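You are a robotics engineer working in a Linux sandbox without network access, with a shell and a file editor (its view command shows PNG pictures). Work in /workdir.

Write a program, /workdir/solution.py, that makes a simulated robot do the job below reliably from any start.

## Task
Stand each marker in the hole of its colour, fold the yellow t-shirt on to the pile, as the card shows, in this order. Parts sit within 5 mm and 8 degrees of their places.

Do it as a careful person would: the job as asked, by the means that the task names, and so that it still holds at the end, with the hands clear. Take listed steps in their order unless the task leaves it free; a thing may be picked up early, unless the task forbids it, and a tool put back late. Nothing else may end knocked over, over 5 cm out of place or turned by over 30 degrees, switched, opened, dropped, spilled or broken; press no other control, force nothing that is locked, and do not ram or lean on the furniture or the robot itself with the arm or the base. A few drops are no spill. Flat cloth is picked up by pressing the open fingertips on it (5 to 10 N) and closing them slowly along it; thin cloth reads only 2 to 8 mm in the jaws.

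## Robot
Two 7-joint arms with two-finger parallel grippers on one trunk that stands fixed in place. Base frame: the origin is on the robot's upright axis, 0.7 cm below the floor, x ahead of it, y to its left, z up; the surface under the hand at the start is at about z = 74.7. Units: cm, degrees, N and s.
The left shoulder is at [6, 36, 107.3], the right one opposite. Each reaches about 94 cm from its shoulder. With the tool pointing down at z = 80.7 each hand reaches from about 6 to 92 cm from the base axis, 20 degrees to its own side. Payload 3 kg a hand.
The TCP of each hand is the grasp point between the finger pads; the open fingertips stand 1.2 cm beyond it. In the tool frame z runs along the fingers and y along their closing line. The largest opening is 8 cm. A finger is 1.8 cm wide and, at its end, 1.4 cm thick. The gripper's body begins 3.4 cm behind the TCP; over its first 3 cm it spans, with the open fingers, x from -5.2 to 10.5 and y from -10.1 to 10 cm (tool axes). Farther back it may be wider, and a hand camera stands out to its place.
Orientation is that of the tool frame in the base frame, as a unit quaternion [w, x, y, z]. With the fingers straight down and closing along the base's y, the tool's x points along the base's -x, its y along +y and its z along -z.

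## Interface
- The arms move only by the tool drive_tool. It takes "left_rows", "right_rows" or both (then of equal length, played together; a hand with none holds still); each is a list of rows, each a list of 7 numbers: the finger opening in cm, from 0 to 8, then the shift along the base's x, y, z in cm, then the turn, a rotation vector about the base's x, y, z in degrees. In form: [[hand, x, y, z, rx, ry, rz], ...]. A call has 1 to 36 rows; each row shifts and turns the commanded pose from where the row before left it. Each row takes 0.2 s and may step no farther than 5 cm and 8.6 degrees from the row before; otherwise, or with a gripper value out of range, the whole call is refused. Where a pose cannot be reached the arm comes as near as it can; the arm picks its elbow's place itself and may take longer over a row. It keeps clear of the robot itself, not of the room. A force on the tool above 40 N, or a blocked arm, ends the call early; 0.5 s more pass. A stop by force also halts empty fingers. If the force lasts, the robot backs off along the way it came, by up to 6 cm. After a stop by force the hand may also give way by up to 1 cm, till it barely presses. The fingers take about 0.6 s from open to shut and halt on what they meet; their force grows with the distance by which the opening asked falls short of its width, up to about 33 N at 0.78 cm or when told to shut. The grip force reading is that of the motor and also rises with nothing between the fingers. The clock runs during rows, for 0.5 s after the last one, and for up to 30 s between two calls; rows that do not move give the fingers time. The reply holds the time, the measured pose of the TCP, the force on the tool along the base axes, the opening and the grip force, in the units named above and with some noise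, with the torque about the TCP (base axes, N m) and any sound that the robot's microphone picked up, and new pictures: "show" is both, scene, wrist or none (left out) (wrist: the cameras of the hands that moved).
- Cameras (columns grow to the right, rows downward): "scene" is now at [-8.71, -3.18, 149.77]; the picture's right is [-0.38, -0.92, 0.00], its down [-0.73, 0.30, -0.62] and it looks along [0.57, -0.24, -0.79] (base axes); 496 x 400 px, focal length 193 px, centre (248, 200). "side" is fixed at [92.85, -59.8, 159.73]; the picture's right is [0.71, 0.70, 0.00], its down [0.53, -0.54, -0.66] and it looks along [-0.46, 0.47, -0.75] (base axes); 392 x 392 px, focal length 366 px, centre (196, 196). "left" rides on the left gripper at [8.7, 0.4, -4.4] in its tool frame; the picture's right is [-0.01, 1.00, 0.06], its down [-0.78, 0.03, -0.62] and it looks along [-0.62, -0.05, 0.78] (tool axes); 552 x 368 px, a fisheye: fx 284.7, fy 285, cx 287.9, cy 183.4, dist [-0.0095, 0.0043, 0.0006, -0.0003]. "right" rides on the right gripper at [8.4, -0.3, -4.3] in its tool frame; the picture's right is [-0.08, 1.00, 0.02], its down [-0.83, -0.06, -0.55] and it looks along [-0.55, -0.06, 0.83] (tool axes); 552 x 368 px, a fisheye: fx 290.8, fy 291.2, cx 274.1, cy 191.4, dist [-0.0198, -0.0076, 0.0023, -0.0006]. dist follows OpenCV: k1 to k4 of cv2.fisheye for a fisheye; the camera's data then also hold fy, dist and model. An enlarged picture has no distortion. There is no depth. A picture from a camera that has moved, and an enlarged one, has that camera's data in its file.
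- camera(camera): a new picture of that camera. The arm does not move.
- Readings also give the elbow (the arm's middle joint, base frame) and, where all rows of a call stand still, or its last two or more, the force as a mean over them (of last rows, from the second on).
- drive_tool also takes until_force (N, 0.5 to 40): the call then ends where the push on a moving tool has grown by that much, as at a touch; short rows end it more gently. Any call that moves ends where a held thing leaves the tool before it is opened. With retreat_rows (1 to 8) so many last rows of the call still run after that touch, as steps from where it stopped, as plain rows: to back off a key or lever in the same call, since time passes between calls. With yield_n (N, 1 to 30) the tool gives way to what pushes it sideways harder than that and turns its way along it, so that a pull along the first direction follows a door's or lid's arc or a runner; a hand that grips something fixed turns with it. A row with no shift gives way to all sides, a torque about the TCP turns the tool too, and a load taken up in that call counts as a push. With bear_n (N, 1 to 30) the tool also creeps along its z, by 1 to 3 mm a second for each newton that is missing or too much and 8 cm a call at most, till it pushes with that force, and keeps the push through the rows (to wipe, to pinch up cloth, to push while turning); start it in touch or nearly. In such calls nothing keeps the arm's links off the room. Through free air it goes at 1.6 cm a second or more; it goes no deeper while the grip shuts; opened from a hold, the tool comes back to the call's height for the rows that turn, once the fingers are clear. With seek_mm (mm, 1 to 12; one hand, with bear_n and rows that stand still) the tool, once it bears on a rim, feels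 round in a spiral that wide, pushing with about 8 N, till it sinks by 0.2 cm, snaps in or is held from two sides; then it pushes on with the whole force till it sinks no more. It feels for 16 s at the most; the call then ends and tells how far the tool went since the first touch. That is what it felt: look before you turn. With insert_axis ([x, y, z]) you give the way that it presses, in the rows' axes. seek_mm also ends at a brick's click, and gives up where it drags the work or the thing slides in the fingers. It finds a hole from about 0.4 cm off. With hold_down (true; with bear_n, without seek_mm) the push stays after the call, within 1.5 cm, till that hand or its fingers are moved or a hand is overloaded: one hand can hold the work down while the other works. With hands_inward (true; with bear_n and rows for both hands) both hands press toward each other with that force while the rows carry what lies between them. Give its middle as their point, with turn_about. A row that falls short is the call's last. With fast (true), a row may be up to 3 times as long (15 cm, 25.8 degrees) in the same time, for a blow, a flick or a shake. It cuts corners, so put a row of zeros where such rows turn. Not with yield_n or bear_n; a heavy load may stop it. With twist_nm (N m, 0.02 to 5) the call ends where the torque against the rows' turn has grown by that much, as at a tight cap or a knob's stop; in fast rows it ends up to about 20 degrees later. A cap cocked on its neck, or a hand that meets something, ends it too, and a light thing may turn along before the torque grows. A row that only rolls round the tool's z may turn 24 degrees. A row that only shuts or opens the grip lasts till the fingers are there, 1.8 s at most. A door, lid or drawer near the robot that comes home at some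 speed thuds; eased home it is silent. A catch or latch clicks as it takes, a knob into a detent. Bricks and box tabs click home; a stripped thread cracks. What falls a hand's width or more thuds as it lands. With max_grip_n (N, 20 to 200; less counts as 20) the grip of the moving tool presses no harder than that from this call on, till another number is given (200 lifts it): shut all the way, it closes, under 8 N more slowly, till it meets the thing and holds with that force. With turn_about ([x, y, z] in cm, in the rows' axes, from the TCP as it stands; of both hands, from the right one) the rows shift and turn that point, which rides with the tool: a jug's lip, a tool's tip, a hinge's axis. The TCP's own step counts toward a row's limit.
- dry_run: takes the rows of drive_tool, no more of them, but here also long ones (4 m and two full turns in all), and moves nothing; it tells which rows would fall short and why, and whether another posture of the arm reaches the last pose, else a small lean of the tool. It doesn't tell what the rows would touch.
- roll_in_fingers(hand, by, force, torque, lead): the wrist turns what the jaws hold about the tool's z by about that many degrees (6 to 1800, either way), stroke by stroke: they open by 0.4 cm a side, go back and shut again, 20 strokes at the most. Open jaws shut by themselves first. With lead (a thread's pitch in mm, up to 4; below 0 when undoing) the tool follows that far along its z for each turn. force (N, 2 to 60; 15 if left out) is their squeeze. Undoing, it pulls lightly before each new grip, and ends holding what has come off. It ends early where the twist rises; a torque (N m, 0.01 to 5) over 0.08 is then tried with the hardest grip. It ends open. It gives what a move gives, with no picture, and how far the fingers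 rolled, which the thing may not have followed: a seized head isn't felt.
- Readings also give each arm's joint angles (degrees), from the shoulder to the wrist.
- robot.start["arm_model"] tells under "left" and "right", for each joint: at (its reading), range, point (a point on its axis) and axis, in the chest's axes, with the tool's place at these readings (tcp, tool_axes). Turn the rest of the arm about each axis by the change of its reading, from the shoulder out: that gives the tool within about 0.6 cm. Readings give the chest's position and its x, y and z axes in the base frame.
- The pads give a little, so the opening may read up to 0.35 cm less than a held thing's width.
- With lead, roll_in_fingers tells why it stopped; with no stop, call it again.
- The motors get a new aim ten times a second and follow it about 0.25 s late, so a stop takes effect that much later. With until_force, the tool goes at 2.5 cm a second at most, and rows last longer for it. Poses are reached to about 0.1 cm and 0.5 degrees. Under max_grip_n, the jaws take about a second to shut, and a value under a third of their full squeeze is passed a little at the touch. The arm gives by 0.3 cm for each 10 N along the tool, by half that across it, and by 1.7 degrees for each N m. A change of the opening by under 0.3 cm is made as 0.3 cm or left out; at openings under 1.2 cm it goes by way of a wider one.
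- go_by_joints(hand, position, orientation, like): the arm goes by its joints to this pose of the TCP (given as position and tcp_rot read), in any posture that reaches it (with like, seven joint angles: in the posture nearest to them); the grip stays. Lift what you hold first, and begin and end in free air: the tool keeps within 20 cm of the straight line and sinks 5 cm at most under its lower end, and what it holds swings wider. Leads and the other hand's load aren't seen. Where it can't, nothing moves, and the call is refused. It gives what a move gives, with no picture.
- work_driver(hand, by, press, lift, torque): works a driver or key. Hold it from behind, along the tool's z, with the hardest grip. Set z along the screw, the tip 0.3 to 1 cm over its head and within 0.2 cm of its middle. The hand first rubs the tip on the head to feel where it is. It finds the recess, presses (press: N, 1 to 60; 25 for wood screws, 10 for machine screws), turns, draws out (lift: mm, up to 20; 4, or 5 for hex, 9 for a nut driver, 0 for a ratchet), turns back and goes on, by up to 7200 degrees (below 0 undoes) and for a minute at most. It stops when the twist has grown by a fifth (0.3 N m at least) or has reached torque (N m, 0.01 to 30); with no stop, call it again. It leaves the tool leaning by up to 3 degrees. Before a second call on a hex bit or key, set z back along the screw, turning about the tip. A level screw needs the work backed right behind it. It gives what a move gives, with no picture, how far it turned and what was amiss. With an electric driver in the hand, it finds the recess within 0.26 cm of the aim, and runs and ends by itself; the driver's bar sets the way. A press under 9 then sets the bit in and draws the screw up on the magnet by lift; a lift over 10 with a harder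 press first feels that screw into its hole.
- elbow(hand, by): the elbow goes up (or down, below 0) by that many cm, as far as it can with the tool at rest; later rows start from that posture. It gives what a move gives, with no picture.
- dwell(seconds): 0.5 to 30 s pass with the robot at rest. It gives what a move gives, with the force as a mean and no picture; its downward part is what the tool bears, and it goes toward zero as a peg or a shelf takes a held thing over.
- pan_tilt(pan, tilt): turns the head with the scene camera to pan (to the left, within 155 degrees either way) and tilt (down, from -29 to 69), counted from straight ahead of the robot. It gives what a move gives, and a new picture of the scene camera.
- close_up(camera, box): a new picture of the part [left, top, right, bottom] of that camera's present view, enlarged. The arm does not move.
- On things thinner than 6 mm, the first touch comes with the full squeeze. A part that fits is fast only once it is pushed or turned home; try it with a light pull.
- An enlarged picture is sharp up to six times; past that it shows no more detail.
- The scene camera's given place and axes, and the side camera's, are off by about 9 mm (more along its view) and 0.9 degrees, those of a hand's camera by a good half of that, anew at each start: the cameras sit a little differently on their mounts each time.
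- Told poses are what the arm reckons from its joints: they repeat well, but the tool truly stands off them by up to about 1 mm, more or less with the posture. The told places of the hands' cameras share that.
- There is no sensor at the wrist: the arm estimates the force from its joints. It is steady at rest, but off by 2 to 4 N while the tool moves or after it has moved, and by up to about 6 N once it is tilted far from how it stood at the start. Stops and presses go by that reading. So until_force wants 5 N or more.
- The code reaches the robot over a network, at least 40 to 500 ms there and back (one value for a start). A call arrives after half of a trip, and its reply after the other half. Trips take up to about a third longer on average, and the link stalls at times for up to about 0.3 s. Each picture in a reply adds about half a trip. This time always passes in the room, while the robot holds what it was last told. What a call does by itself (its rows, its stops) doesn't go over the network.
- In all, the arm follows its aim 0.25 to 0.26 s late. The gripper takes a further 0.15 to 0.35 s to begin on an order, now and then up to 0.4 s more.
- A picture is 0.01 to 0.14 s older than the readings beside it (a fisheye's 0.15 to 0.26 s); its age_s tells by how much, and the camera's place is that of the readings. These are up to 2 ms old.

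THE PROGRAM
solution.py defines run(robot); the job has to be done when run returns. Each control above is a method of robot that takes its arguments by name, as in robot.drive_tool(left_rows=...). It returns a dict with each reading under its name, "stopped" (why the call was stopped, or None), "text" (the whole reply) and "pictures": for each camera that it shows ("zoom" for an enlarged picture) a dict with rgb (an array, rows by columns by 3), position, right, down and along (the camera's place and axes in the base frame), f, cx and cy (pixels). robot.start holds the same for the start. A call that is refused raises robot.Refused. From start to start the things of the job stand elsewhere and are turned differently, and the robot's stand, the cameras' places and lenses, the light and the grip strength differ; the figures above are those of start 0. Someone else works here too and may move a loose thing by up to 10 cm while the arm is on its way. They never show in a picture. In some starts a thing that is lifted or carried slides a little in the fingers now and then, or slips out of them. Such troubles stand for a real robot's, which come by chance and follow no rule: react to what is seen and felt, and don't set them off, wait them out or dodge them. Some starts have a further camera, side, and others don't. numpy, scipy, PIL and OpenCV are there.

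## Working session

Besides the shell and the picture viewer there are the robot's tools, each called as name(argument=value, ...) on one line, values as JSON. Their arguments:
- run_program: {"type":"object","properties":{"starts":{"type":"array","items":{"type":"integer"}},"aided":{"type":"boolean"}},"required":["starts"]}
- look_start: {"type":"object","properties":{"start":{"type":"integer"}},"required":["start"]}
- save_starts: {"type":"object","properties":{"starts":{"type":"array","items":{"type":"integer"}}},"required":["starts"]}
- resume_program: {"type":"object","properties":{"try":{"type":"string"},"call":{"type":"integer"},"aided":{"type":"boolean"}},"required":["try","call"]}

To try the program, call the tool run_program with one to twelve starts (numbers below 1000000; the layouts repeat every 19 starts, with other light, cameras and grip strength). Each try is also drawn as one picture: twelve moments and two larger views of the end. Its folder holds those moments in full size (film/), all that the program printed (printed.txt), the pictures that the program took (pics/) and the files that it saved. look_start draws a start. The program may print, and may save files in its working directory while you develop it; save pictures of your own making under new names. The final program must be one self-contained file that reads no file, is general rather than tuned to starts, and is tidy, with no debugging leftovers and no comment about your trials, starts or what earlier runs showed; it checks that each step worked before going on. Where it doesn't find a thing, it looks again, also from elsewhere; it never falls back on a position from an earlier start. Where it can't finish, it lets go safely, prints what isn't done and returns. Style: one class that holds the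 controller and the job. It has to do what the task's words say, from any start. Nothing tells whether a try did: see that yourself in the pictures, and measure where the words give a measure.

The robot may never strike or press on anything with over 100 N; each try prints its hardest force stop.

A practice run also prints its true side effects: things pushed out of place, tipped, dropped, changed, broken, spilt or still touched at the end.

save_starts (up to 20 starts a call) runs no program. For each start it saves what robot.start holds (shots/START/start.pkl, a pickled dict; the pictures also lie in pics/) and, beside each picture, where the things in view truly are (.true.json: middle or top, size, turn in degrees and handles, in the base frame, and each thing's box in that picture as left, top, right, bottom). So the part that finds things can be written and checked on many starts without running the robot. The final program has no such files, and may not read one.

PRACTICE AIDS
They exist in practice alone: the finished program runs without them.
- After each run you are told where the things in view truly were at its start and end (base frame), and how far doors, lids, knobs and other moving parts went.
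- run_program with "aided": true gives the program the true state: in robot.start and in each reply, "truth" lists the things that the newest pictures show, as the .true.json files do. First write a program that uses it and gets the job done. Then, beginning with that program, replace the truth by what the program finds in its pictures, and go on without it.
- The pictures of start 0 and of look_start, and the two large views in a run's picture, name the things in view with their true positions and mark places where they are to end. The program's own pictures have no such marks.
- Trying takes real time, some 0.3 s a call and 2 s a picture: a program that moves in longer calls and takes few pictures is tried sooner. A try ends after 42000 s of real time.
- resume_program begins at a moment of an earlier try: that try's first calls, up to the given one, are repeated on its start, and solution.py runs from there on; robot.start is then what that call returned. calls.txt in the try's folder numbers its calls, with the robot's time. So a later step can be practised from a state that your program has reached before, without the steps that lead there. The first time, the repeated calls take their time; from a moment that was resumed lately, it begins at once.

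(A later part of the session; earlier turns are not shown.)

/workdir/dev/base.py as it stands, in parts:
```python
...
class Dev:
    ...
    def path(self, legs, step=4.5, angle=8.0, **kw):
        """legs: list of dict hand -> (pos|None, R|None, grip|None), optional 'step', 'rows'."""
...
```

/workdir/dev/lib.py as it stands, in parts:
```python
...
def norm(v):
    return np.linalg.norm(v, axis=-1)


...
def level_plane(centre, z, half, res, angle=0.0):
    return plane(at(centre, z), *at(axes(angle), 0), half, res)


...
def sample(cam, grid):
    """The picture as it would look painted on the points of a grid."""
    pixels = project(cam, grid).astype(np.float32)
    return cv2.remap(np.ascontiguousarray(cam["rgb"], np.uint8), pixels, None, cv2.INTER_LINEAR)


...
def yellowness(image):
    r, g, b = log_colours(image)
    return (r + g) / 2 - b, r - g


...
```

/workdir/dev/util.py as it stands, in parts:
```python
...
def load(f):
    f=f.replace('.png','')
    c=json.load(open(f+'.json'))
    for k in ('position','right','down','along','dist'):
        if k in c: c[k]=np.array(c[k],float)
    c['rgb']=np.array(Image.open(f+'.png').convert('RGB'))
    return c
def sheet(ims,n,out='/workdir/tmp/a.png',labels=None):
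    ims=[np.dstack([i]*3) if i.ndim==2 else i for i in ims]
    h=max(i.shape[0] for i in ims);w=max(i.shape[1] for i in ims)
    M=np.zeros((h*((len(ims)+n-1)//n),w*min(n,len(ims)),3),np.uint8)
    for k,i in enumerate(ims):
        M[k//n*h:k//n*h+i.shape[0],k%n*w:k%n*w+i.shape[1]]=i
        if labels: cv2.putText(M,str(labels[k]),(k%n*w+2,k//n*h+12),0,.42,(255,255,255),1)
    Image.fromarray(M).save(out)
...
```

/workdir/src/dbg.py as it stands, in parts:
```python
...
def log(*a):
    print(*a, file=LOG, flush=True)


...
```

View /workdir/tmp/a.png

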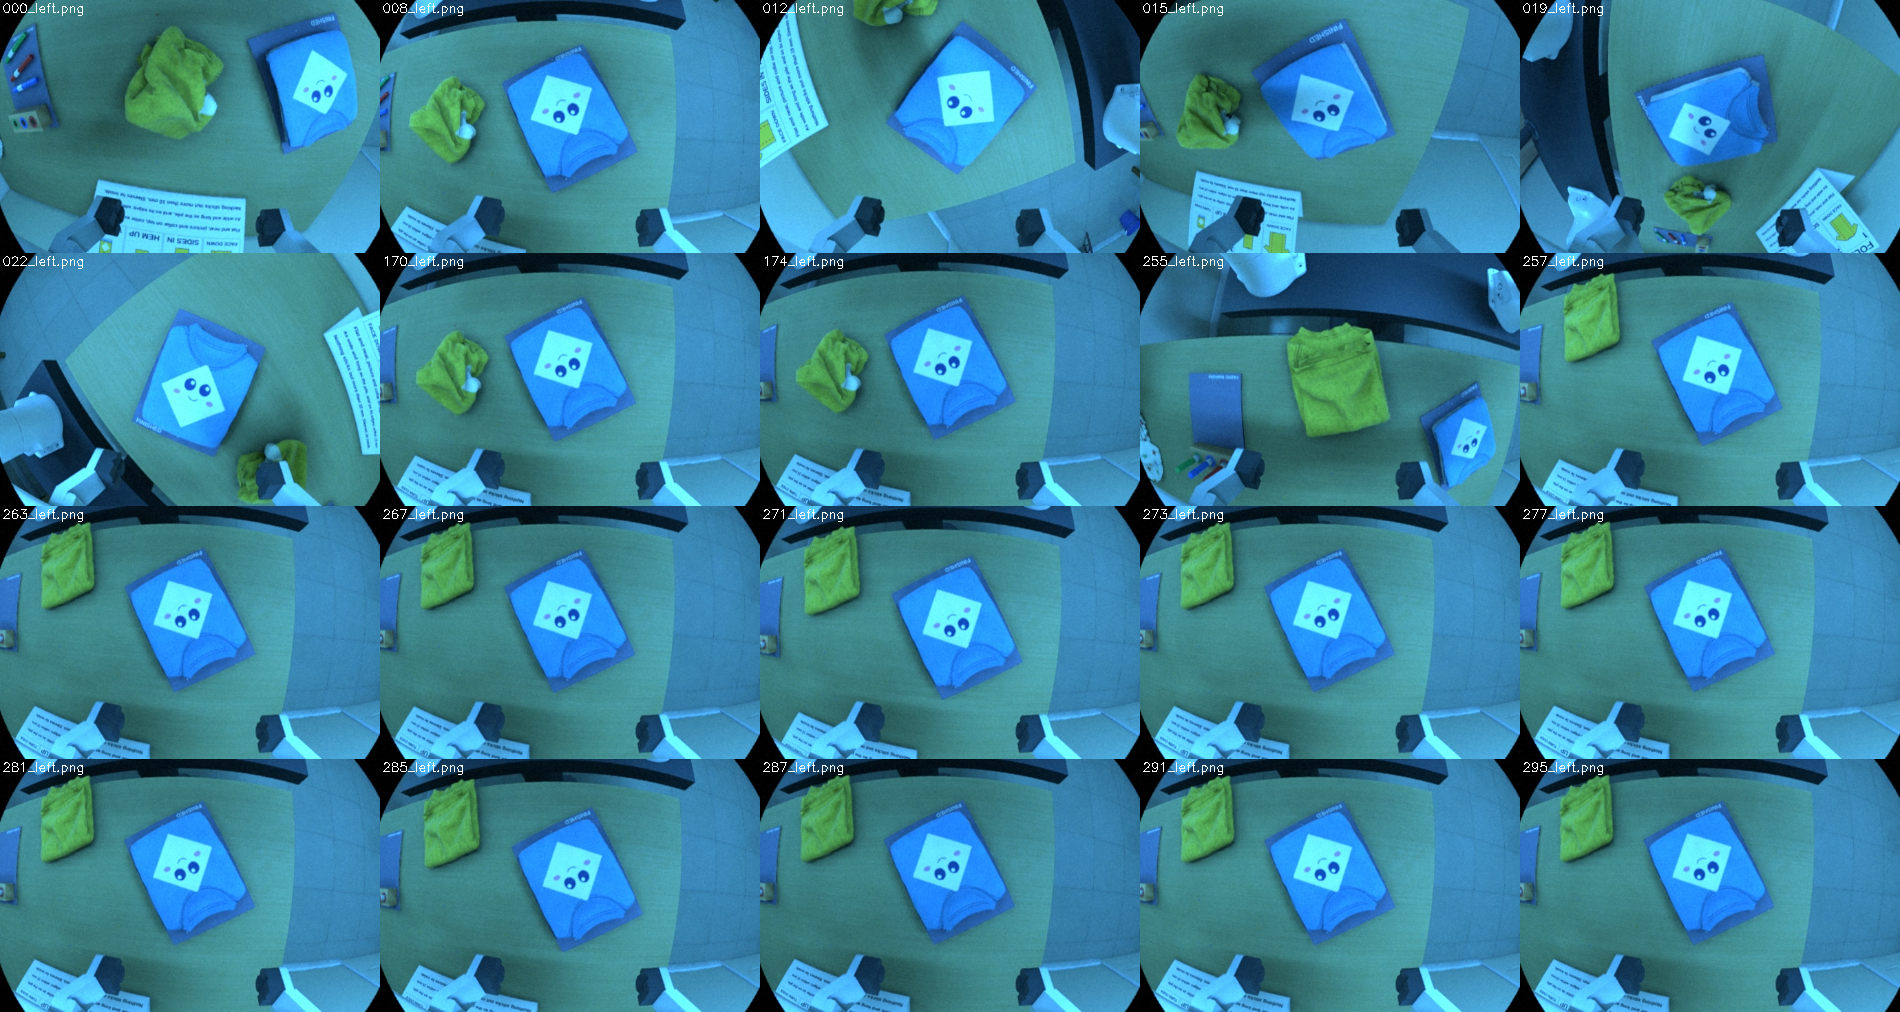

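save_starts(starts=[500,501,502,503,504,505,506,507,508,509,510,511,512,513,514,515,516,517,518,519])

```text
shots/500: start.pkl, pics/000_scene.true.json, pics/000_right.true.json, pics/000_left.true.json, pics/000_side.true.json
shots/501: start.pkl, pics/000_scene.true.json, pics/000_right.true.json, pics/000_left.true.json, pics/000_side.true.json
shots/502: start.pkl, pics/000_scene.true.json, pics/000_right.true.json, pics/000_left.true.json, pics/000_side.true.json
shots/503: start.pkl, pics/000_scene.true.json, pics/000_right.true.json, pics/000_left.true.json, pics/000_side.true.json
shots/504: start.pkl, pics/000_scene.true.json, pics/000_right.true.json, pics/000_left.true.json, pics/000_side.true.json
shots/505: start.pkl, pics/000_scene.true.json, pics/000_right.true.json, pics/000_left.true.json, pics/000_side.true.json
shots/506: start.pkl, pics/000_scene.true.json, pics/000_right.true.json, pics/000_left.true.json, pics/000_side.true.json
shots/507: start.pkl, pics/000_scene.true.json, pics/000_right.true.json, pics/000_left.true.json, pics/000_side.true.json
shots/508: start.pkl, pics/000_scene.true.json, pics/000_right.true.json, pics/000_left.true.json, pics/000_side.true.json
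shots/509: start.pkl, pics/000_scene.true.json, pics/000_right.true.json, pics/000_left.true.json, pics/000_side.true.json
shots/510: start.pkl, pics/000_scene.true.json, pics/000_right.true.json, pics/000_left.true.json, pics/000_side.true.json
shots/511: start.pkl, pics/000_scene.true.json, pics/000_right.true.json, pics/000_left.true.json, pics/000_side.true.json
shots/512: start.pkl, pics/000_scene.true.json, pics/000_right.true.json, pics/000_left.true.json, pics/000_side.true.json
shots/513: start.pkl, pics/000_scene.true.json, pics/000_right.true.json, pics/000_left.true.json, pics/000_side.true.json
shots/514: start.pkl, pics/000_scene.true.json, pics/000_right.true.json, pics/000_left.true.json, pics/000_side.true.json
shots/515: start.pkl, pics/000_scene.true.json, pics/000_right.true.json, pics/000_left.true.json, pics/000_side.true.json
shots/516: start.pkl, pics/000_scene.true.json, pics/000_right.true.json, pics/000_left.true.json, pics/000_side.true.json
shots/517: start.pkl, pics/000_scene.true.json, pics/000_right.true.json, pics/000_left.true.json, pics/000_side.true.json
shots/518: start.pkl, pics/000_scene.true.json, pics/000_right.true.json, pics/000_left.true.json, pics/000_side.true.json
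shots/519: start.pkl, pics/000_scene.true.json, pics/000_right.true.json, pics/000_left.true.json, pics/000_side.true.json
```

save_starts(starts=[520,521,522,523,524,525,526,527,528,529,530,531,532,533,534,535,536,537,538,539])

```text
shots/520: start.pkl, pics/000_scene.true.json, pics/000_right.true.json, pics/000_left.true.json, pics/000_side.true.json
shots/521: start.pkl, pics/000_scene.true.json, pics/000_right.true.json, pics/000_left.true.json, pics/000_side.true.json
shots/522: start.pkl, pics/000_scene.true.json, pics/000_right.true.json, pics/000_left.true.json, pics/000_side.true.json
shots/523: start.pkl, pics/000_scene.true.json, pics/000_right.true.json, pics/000_left.true.json, pics/000_side.true.json
shots/524: start.pkl, pics/000_scene.true.json, pics/000_right.true.json, pics/000_left.true.json, pics/000_side.true.json
shots/525: start.pkl, pics/000_scene.true.json, pics/000_right.true.json, pics/000_left.true.json, pics/000_side.true.json
shots/526: start.pkl, pics/000_scene.true.json, pics/000_right.true.json, pics/000_left.true.json, pics/000_side.true.json
shots/527: start.pkl, pics/000_scene.true.json, pics/000_right.true.json, pics/000_left.true.json, pics/000_side.true.json
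shots/528: start.pkl, pics/000_scene.true.json, pics/000_right.true.json, pics/000_left.true.json, pics/000_side.true.json
shots/529: start.pkl, pics/000_scene.true.json, pics/000_right.true.json, pics/000_left.true.json, pics/000_side.true.json
shots/530: start.pkl, pics/000_scene.true.json, pics/000_right.true.json, pics/000_left.true.json, pics/000_side.true.json
shots/531: start.pkl, pics/000_scene.true.json, pics/000_right.true.json, pics/000_left.true.json, pics/000_side.true.json
shots/532: start.pkl, pics/000_scene.true.json, pics/000_right.true.json, pics/000_left.true.json, pics/000_side.true.json
shots/533: start.pkl, pics/000_scene.true.json, pics/000_right.true.json, pics/000_left.true.json, pics/000_side.true.json
shots/534: start.pkl, pics/000_scene.true.json, pics/000_right.true.json, pics/000_left.true.json, pics/000_side.true.json
shots/535: start.pkl, pics/000_scene.true.json, pics/000_right.true.json, pics/000_left.true.json, pics/000_side.true.json
shots/536: start.pkl, pics/000_scene.true.json, pics/000_right.true.json, pics/000_left.true.json, pics/000_side.true.json
shots/537: start.pkl, pics/000_scene.true.json, pics/000_right.true.json, pics/000_left.true.json, pics/000_side.true.json
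shots/538: start.pkl, pics/000_scene.true.json, pics/000_right.true.json, pics/000_left.true.json, pics/000_side.true.json
shots/539: start.pkl, pics/000_scene.true.json, pics/000_right.true.json, pics/000_left.true.json, pics/000_side.true.json
```

save_starts(starts=[540,541,542,543,544,545,546,547,548,549,550,551,552,553,554,555,556,557,558,559])

```text
shots/540: start.pkl, pics/000_scene.true.json, pics/000_right.true.json, pics/000_left.true.json, pics/000_side.true.json
shots/541: start.pkl, pics/000_scene.true.json, pics/000_right.true.json, pics/000_left.true.json, pics/000_side.true.json
shots/542: start.pkl, pics/000_scene.true.json, pics/000_right.true.json, pics/000_left.true.json, pics/000_side.true.json
shots/543: start.pkl, pics/000_scene.true.json, pics/000_right.true.json, pics/000_left.true.json, pics/000_side.true.json
shots/544: start.pkl, pics/000_scene.true.json, pics/000_right.true.json, pics/000_left.true.json, pics/000_side.true.json
shots/545: start.pkl, pics/000_scene.true.json, pics/000_right.true.json, pics/000_left.true.json, pics/000_side.true.json
shots/546: start.pkl, pics/000_scene.true.json, pics/000_right.true.json, pics/000_left.true.json, pics/000_side.true.json
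shots/547: start.pkl, pics/000_scene.true.json, pics/000_right.true.json, pics/000_left.true.json, pics/000_side.true.json
shots/548: start.pkl, pics/000_scene.true.json, pics/000_right.true.json, pics/000_left.true.json, pics/000_side.true.json
shots/549: start.pkl, pics/000_scene.true.json, pics/000_right.true.json, pics/000_left.true.json, pics/000_side.true.json
shots/550: start.pkl, pics/000_scene.true.json, pics/000_right.true.json, pics/000_left.true.json, pics/000_side.true.json
shots/551: start.pkl, pics/000_scene.true.json, pics/000_right.true.json, pics/000_left.true.json, pics/000_side.true.json
shots/552: start.pkl, pics/000_scene.true.json, pics/000_right.true.json, pics/000_left.true.json, pics/000_side.true.json
shots/553: start.pkl, pics/000_scene.true.json, pics/000_right.true.json, pics/000_left.true.json, pics/000_side.true.json
shots/554: start.pkl, pics/000_scene.true.json, pics/000_right.true.json, pics/000_left.true.json, pics/000_side.true.json
shots/555: start.pkl, pics/000_scene.true.json, pics/000_right.true.json, pics/000_left.true.json, pics/000_side.true.json
shots/556: start.pkl, pics/000_scene.true.json, pics/000_right.true.json, pics/000_left.true.json, pics/000_side.true.json
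shots/557: start.pkl, pics/000_scene.true.json, pics/000_right.true.json, pics/000_left.true.json, pics/000_side.true.json
shots/558: start.pkl, pics/000_scene.true.json, pics/000_right.true.json, pics/000_left.true.json, pics/000_side.true.json
shots/559: start.pkl, pics/000_scene.true.json, pics/000_right.true.json, pics/000_left.true.json, pics/000_side.true.json
```

save_starts(starts=[560,561,562,563,564,565,566,567,568,569,570,571,572,573,574,575,576,577,578,579])

```text
shots/560: start.pkl, pics/000_scene.true.json, pics/000_right.true.json, pics/000_left.true.json, pics/000_side.true.json
shots/561: start.pkl, pics/000_scene.true.json, pics/000_right.true.json, pics/000_left.true.json, pics/000_side.true.json
shots/562: start.pkl, pics/000_scene.true.json, pics/000_right.true.json, pics/000_left.true.json, pics/000_side.true.json
shots/563: start.pkl, pics/000_scene.true.json, pics/000_right.true.json, pics/000_left.true.json, pics/000_side.true.json
shots/564: start.pkl, pics/000_scene.true.json, pics/000_right.true.json, pics/000_left.true.json, pics/000_side.true.json
shots/565: start.pkl, pics/000_scene.true.json, pics/000_right.true.json, pics/000_left.true.json, pics/000_side.true.json
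shots/566: start.pkl, pics/000_scene.true.json, pics/000_right.true.json, pics/000_left.true.json, pics/000_side.true.json
shots/567: start.pkl, pics/000_scene.true.json, pics/000_right.true.json, pics/000_left.true.json, pics/000_side.true.json
shots/568: start.pkl, pics/000_scene.true.json, pics/000_right.true.json, pics/000_left.true.json, pics/000_side.true.json
shots/569: start.pkl, pics/000_scene.true.json, pics/000_right.true.json, pics/000_left.true.json, pics/000_side.true.json
shots/570: start.pkl, pics/000_scene.true.json, pics/000_right.true.json, pics/000_left.true.json, pics/000_side.true.json
shots/571: start.pkl, pics/000_scene.true.json, pics/000_right.true.json, pics/000_left.true.json, pics/000_side.true.json
shots/572: start.pkl, pics/000_scene.true.json, pics/000_right.true.json, pics/000_left.true.json, pics/000_side.true.json
shots/573: start.pkl, pics/000_scene.true.json, pics/000_right.true.json, pics/000_left.true.json, pics/000_side.true.json
shots/574: start.pkl, pics/000_scene.true.json, pics/000_right.true.json, pics/000_left.true.json, pics/000_side.true.json
shots/575: start.pkl, pics/000_scene.true.json, pics/000_right.true.json, pics/000_left.true.json, pics/000_side.true.json
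shots/576: start.pkl, pics/000_scene.true.json, pics/000_right.true.json, pics/000_left.true.json, pics/000_side.true.json
shots/577: start.pkl, pics/000_scene.true.json, pics/000_right.true.json, pics/000_left.true.json, pics/000_side.true.json
shots/578: start.pkl, pics/000_scene.true.json, pics/000_right.true.json, pics/000_left.true.json, pics/000_side.true.json
shots/579: start.pkl, pics/000_scene.true.json, pics/000_right.true.json, pics/000_left.true.json, pics/000_side.true.json
```

```bash
cd /workdir; ls shots | wc -l; ls shots/500 shots/500/pics; cat dev/util.py
```

```text
119
shots/500:
pics
start.pkl

shots/500/pics:
000_left.json
000_left.png
000_left.true.json
000_right.json
000_right.png
000_right.true.json
000_scene.json
000_scene.png
000_scene.true.json
000_side.json
000_side.png
000_side.true.json
import json,glob,sys,os
import numpy as np, cv2
from PIL import Image
def load(f):
    f=f.replace('.png','')
    c=json.load(open(f+'.json'))
    for k in ('position','right','down','along','dist'):
        if k in c: c[k]=np.array(c[k],float)
    c['rgb']=np.array(Image.open(f+'.png').convert('RGB'))
    return c
def sheet(ims,n,out='/workdir/tmp/a.png',labels=None):
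    ims=[np.dstack([i]*3) if i.ndim==2 else i for i in ims]
    h=max(i.shape[0] for i in ims);w=max(i.shape[1] for i in ims)
    M=np.zeros((h*((len(ims)+n-1)//n),w*min(n,len(ims)),3),np.uint8)
    for k,i in enumerate(ims):
        M[k//n*h:k//n*h+i.shape[0],k%n*w:k%n*w+i.shape[1]]=i
        if labels: cv2.putText(M,str(labels[k]),(k%n*w+2,k//n*h+12),0,.42,(255,255,255),1)
    Image.fromarray(M).save(out)
def offline(run):
    """Job after the survey, rebuilt from a run's pictures."""
    import lib,pickle
    from lib import at,remounted,HANDS
    fs=[f for f in sorted(glob.glob(run+'/pics/*.png')) if '/000_' not in f]
    P=[load(f) for f in fs[:19]]
    j=lib.Job.__new__(lib.Job); j.mount={n:np.zeros(6) for n in HANDS+('scene',)}; j.table=74.2
    class R:
        def pan_tilt(s,**k): return {'pictures':{'scene':P.pop(0)}}
        def close_up(s,**k): return {'pictures':{'zoom':P.pop(0)}}
        def camera(s,camera): return {'pictures':{camera:P.pop(0)}}
    j.robot=R(); j.park=j.move=j.travel=j.feel_table=lambda *a,**k:True
    while P[1]['rgb'].shape==P[0]['rgb'].shape and abs(P[1]['f']-P[0]['f'])<1: P.pop(0)
    keep=P[2]
    j.survey(); P[:]=[keep]
    return j
def job_of(run):
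    import lib,pickle
    j=lib.Job.__new__(lib.Job); j.__dict__.update(pickle.load(open(sorted(glob.glob(run+'/state_*.pkl'),key=os.path.getmtime)[0],'rb'))); return j
def draw_lay(im,g,lay,col):
    import lib
    for f in lib.flaps(lay): cv2.polylines(im,[np.round(lib.grid_pixels(g,f)).astype(np.int32)],True,col,1)
def pics(run):
    """call number -> picture file"""
    fs=sorted((f for f in glob.glob(run+'/pics/*.png') if '/000_' not in f),key=lambda f:int(os.path.basename(f).split('_')[0]))
    ns=[int(l.split()[0][1:]) for l in open(run+'/log.txt') if l[0]=='#' and l.split()[3] in ('close_up','camera','pan_tilt')]
    return dict(zip(ns,fs))
def looks(run):
    """(call, tag, truth) for each look at the shirt"""
    n=0; out=[]
    for l in open(run+'/log.txt'):
        if l[0]=='#': n=int(l.split()[0][1:])
        elif l.startswith('seen'): out.append((n,l.split()[1],eval(l[l.index('{'):]) if '{' in l else None))
    return out
def seen_at(run,n,height=0.5,j=None):
    import lib
    j=j or job_of(run); cam=lib.remounted(load(pics(run)[n]),j.mount['scene'])
    g=lib.level_plane(j.middle,j.table+height,(38,38),0.2); s=j.shirt_in(cam,g,j.tones)
    if s: s.cam=cam
    return j,s
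```

```bash
cd /workdir/dev; cat > cast.py <<'E'
from util import *
D={}
for d in glob.glob('../shots/*')+glob.glob('../runs/*_start*'):
    s=int(d.split('start')[-1].split('/')[-1].split('_')[0])
    if os.path.exists(d+'/pics/000_left.png') and os.path.exists(d+'/pics/000_scene.png') and os.path.exists(d+'/pics/000_right.png'): D.setdefault(s,d)
if __name__=='__main__':
  print(len(D)); ims=[];L=[]
  for cam in ('scene','left','right'):
    R=[]
    for s,d in D.items():
        im=np.array(Image.open(f'{d}/pics/000_{cam}.png').convert('RGB')).astype(float); m=im.max(-1)>25; l=np.log(im[m]+4)
        R.append((s,np.median(l[:,0]-l[:,1]),np.median(l[:,2]-l[:,1]),np.median(l[:,1])))
    R=np.array(R); print(cam,np.percentile(R[:,1:],[0,2,10,50,90,98,100],axis=0).round(2).T)
    pick=[*np.argsort(R[:,1])[[0,1,-1,-2]],*np.argsort(R[:,2])[[0,1,-1,-2]],*np.argsort(R[:,3])[[0,1,-1,-2]],*np.argsort(R[:,1]+R[:,2])[[0,-1]]]
    for i in pick:
        s=int(R[i,0]); ims.append(cv2.resize(np.array(Image.open(f'{D[s]}/pics/000_{cam}.png').convert('RGB')),(270,190),interpolation=cv2.INTER_AREA)); L.append(f'{s} {cam} {R[i,1]:.2f} {R[i,2]:.2f}')
  sheet(ims,7,labels=L)
E
python3 cast.py
```

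```text
174
scene [[-0.07 -0.04 -0.02  0.05  0.13  0.16  0.21]
 [-0.22 -0.21 -0.17 -0.08 -0.    0.02  0.09]
 [ 4.44  4.56  4.64  4.8   4.93  5.04  5.1 ]]
left [[-0.75  0.02  0.08  0.15  0.24  0.28  0.32]
 [-0.71 -0.53 -0.44 -0.28 -0.13 -0.06  0.04]
 [ 4.48  4.58  4.68  4.83  5.02  5.12  5.19]]
right [[-0.02  0.02  0.09  0.17  0.26  0.3   0.36]
 [-0.7  -0.56 -0.49 -0.28 -0.15 -0.08 -0.05]
 [ 4.29  4.38  4.47  4.64  4.84  5.    5.15]]
```

View /workdir/tmp/a.png

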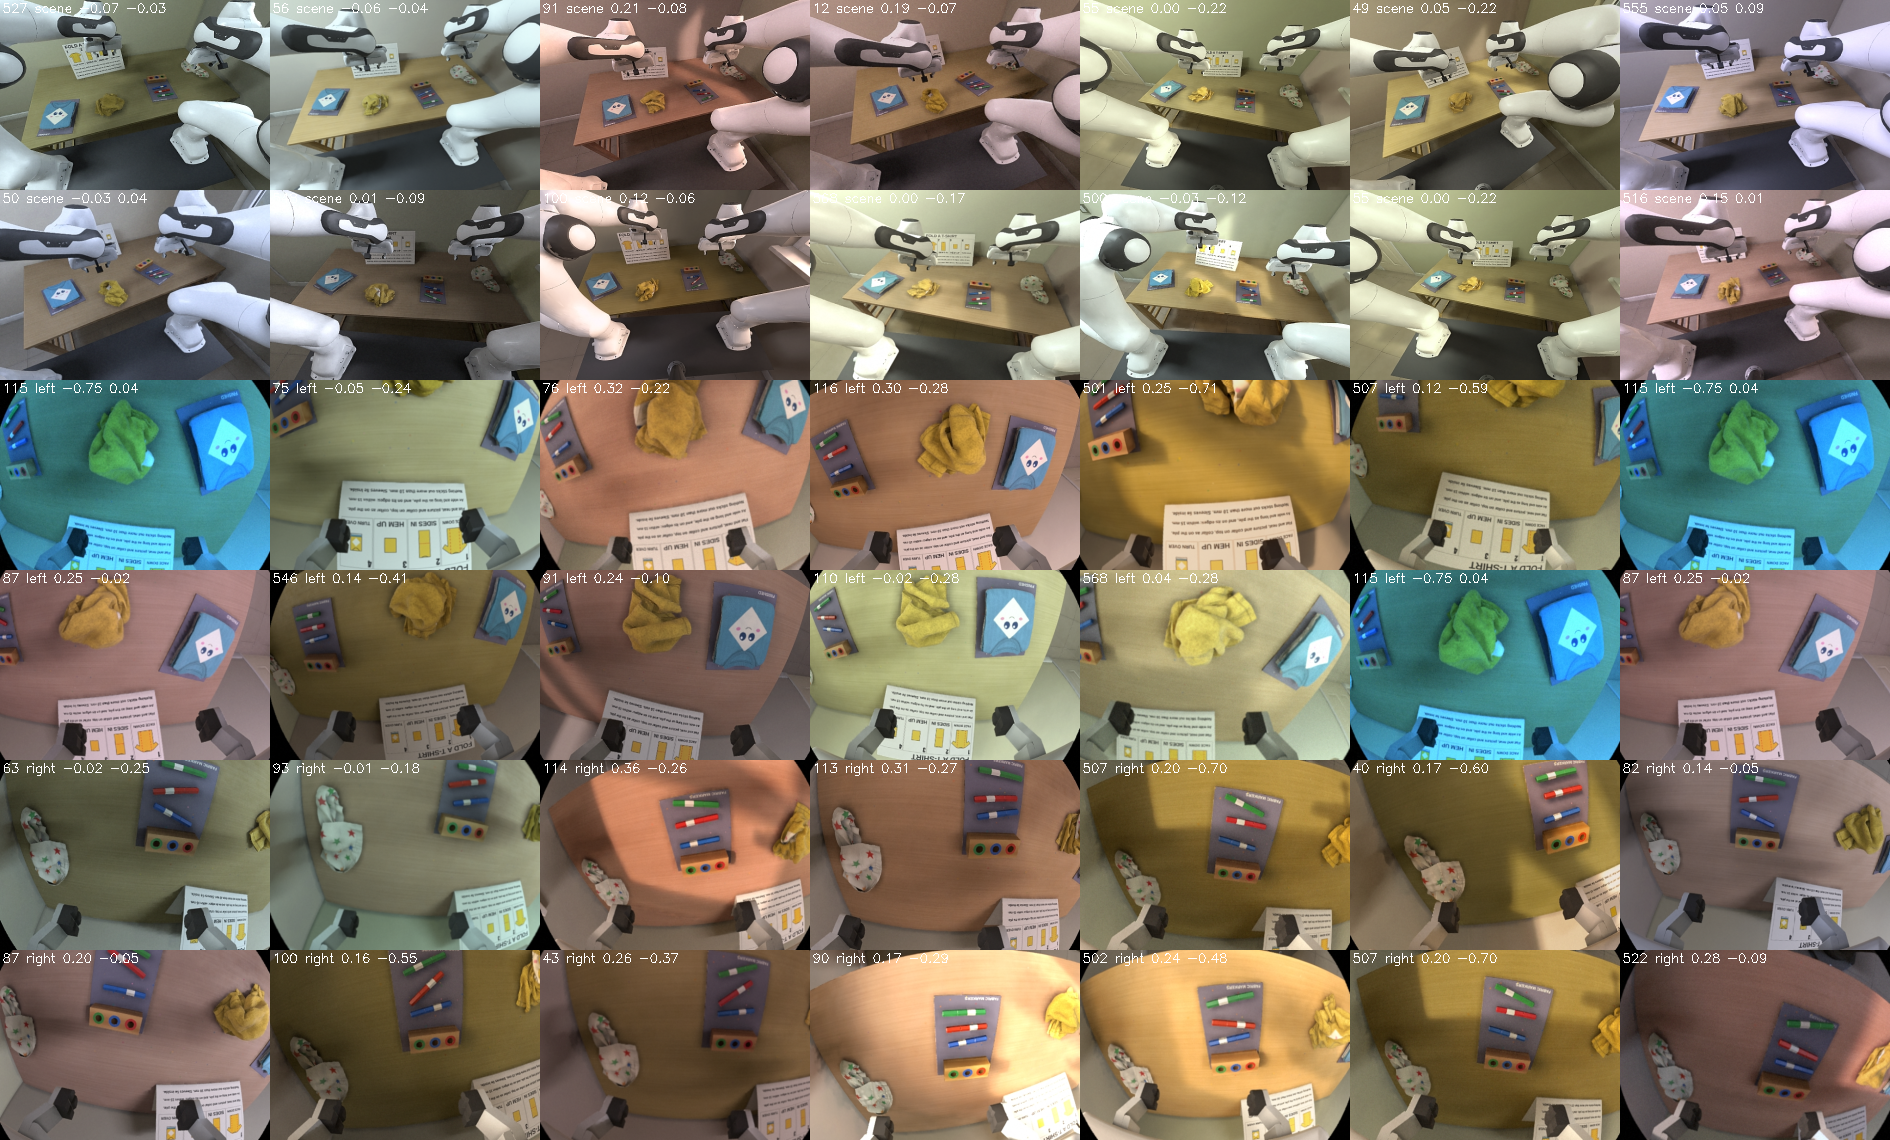

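```bash
cd /workdir/dev; cat ../shots/501/pics/000_scene.true.json | head -c 900; echo; python3 - <<'E'
from cast import *
from lib import *
R=[];W=[]
for s,d in D.items():
    for cam in ('scene','left','right'):
        im=np.array(Image.open(f'{d}/pics/000_{cam}.png').convert('RGB')); p=np.log(im.reshape(-1,3)+4.); low=p.min(1)
        w=np.median(p[(low>=np.percentile(low,93))&(low<=np.percentile(low,99))],0); W.append((s,w[0]-w[1],w[2]-w[1],np.ptp(w)))
    f=d+'/pics/000_scene.true.json'
    if not os.path.exists(f): continue
    T=json.load(open(f)); T=T if isinstance(T,list) else T['things']
    t=[t for t in T if t['name']=='yellow t-shirt']
    if not t: continue
    c=load(d+'/pics/000_scene'); m=np.array(t[0]['centre']); g=level_plane(m,m[2]-1,(22,22),.5); im=sample(c,g); y,r=yellowness(im); dd=norm(g[...,:2]-m[:2])
    ring=(dd>15)&(dd<20)&(g[...,0]>m[0]-3)
    R.append((s,np.median(y[ring]),np.percentile(y[ring],95),np.median(y[dd<6]),np.median(r[ring]),np.median(r[dd<6])))
R=np.array(R); np.set_printoptions(precision=2,suppress=True); print(len(R)); print(R[np.argsort(R[:,3]-R[:,1])][:14]); print(np.percentile(R[:,3]-R[:,1],[5,25,50,75]))
W=np.array(W); print(W[np.argsort(-W[:,3])][:8])
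E
```

```text
{"time_s": 0.0, "things": [{"name": "fabric marker", "centre": [49.2, -30.8, 75.8], "size": [1.7, 1.5, 12.4], "yaw": -165.0, "tilt": 90, "foot_top_z": [74.7, 76.9], "box": [278, 192, 305, 206]}, {"name": "fabric marker", "centre": [54.1, -30.8, 75.8], "size": [1.7, 1.5, 12.4], "yaw": 18.0, "tilt": 90, "foot_top_z": [74.7, 76.9], "box": [275, 183, 301, 197]}, {"name": "fabric marker", "centre": [44.1, -32.2, 75.8], "size": [1.7, 1.5, 12.4], "yaw": 23.0, "tilt": 90, "foot_top_z": [74.7, 76.9], "box": [286, 200, 312, 217]}, {"name": "yellow t-shirt", "centre": [48.2, 5.5, 77.3], "corners": [[36.4, 5.0, 75.1], [49.1, -6.2, 75.2], [56.7, 9.7, 76.9], [45.7, 15.8, 76.0]], "top_z": 83.1, "own_corners": [[51.8, 7.4, 74.6], [44.4, 8.1, 74.6], [37.7, 5.0, 74.6], [50.6, -2.4, 74.6]], "lies_open": 0.22, "neck": [39.8, 2.6, 75.6], "box": [176, 192, 233, 241]}, {"name": "marker board", "centre": [52.7,
119
[[501.     0.94   0.99   1.     0.25   0.2 ]
 [502.     0.62   0.7    0.81   0.24   0.17]
 [561.     0.61   0.7    0.82   0.16   0.19]
 [567.     0.49   0.53   0.72   0.06   0.11]
 [  3.     0.54   0.58   0.79   0.08   0.18]
 [105.     0.48   0.53   0.73   0.08   0.17]
 [551.     0.6    0.71   0.87   0.23   0.3 ]
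 [514.     0.41   0.45   0.68   0.22   0.22]
 [558.     0.59   0.61   0.86   0.14   0.24]
 [566.     0.63   0.7    0.9    0.25   0.32]
 [510.     0.45   0.48   0.73   0.18   0.2 ]
 [109.     0.62   0.65   0.91   0.12   0.15]
 [544.     0.51   0.56   0.81   0.13   0.2 ]
 [505.     0.43   0.49   0.74   0.22   0.24]]
[0.27 0.36 0.43 0.51]
[[115.    -0.78   0.12   0.9 ]
 [  7.     0.23  -0.19   0.42]
 [526.     0.    -0.37   0.37]
 [ 40.     0.16  -0.2    0.35]
 [ 48.     0.09  -0.24   0.34]
 [117.     0.14  -0.19   0.33]
 [  6.     0.19  -0.14   0.33]
 [579.     0.05  -0.27   0.33]]
```

```bash
cd /workdir/dev; python3 - <<'E'
from cast import *
from lib import *
ims=[];L=[]
for s in (501,502,561,567,551,507):
    d=D[s]; c=load(d+'/pics/000_scene'); T=json.load(open(d+'/pics/000_scene.true.json'))['things']; m=np.array([t for t in T if t['name']=='yellow t-shirt'][0]['centre'])
    g=level_plane((54,m[1]),m[2]-1,(30,32),.2); im=sample(c,g); y,r=yellowness(im)
    ims+=[im,np.clip(y*180,0,255).astype(np.uint8),np.clip(r*600+30,0,255).astype(np.uint8)]; L+=[s,'yellow','red']
sheet(ims,6,labels=L)
E
```

```text
(no output)
```

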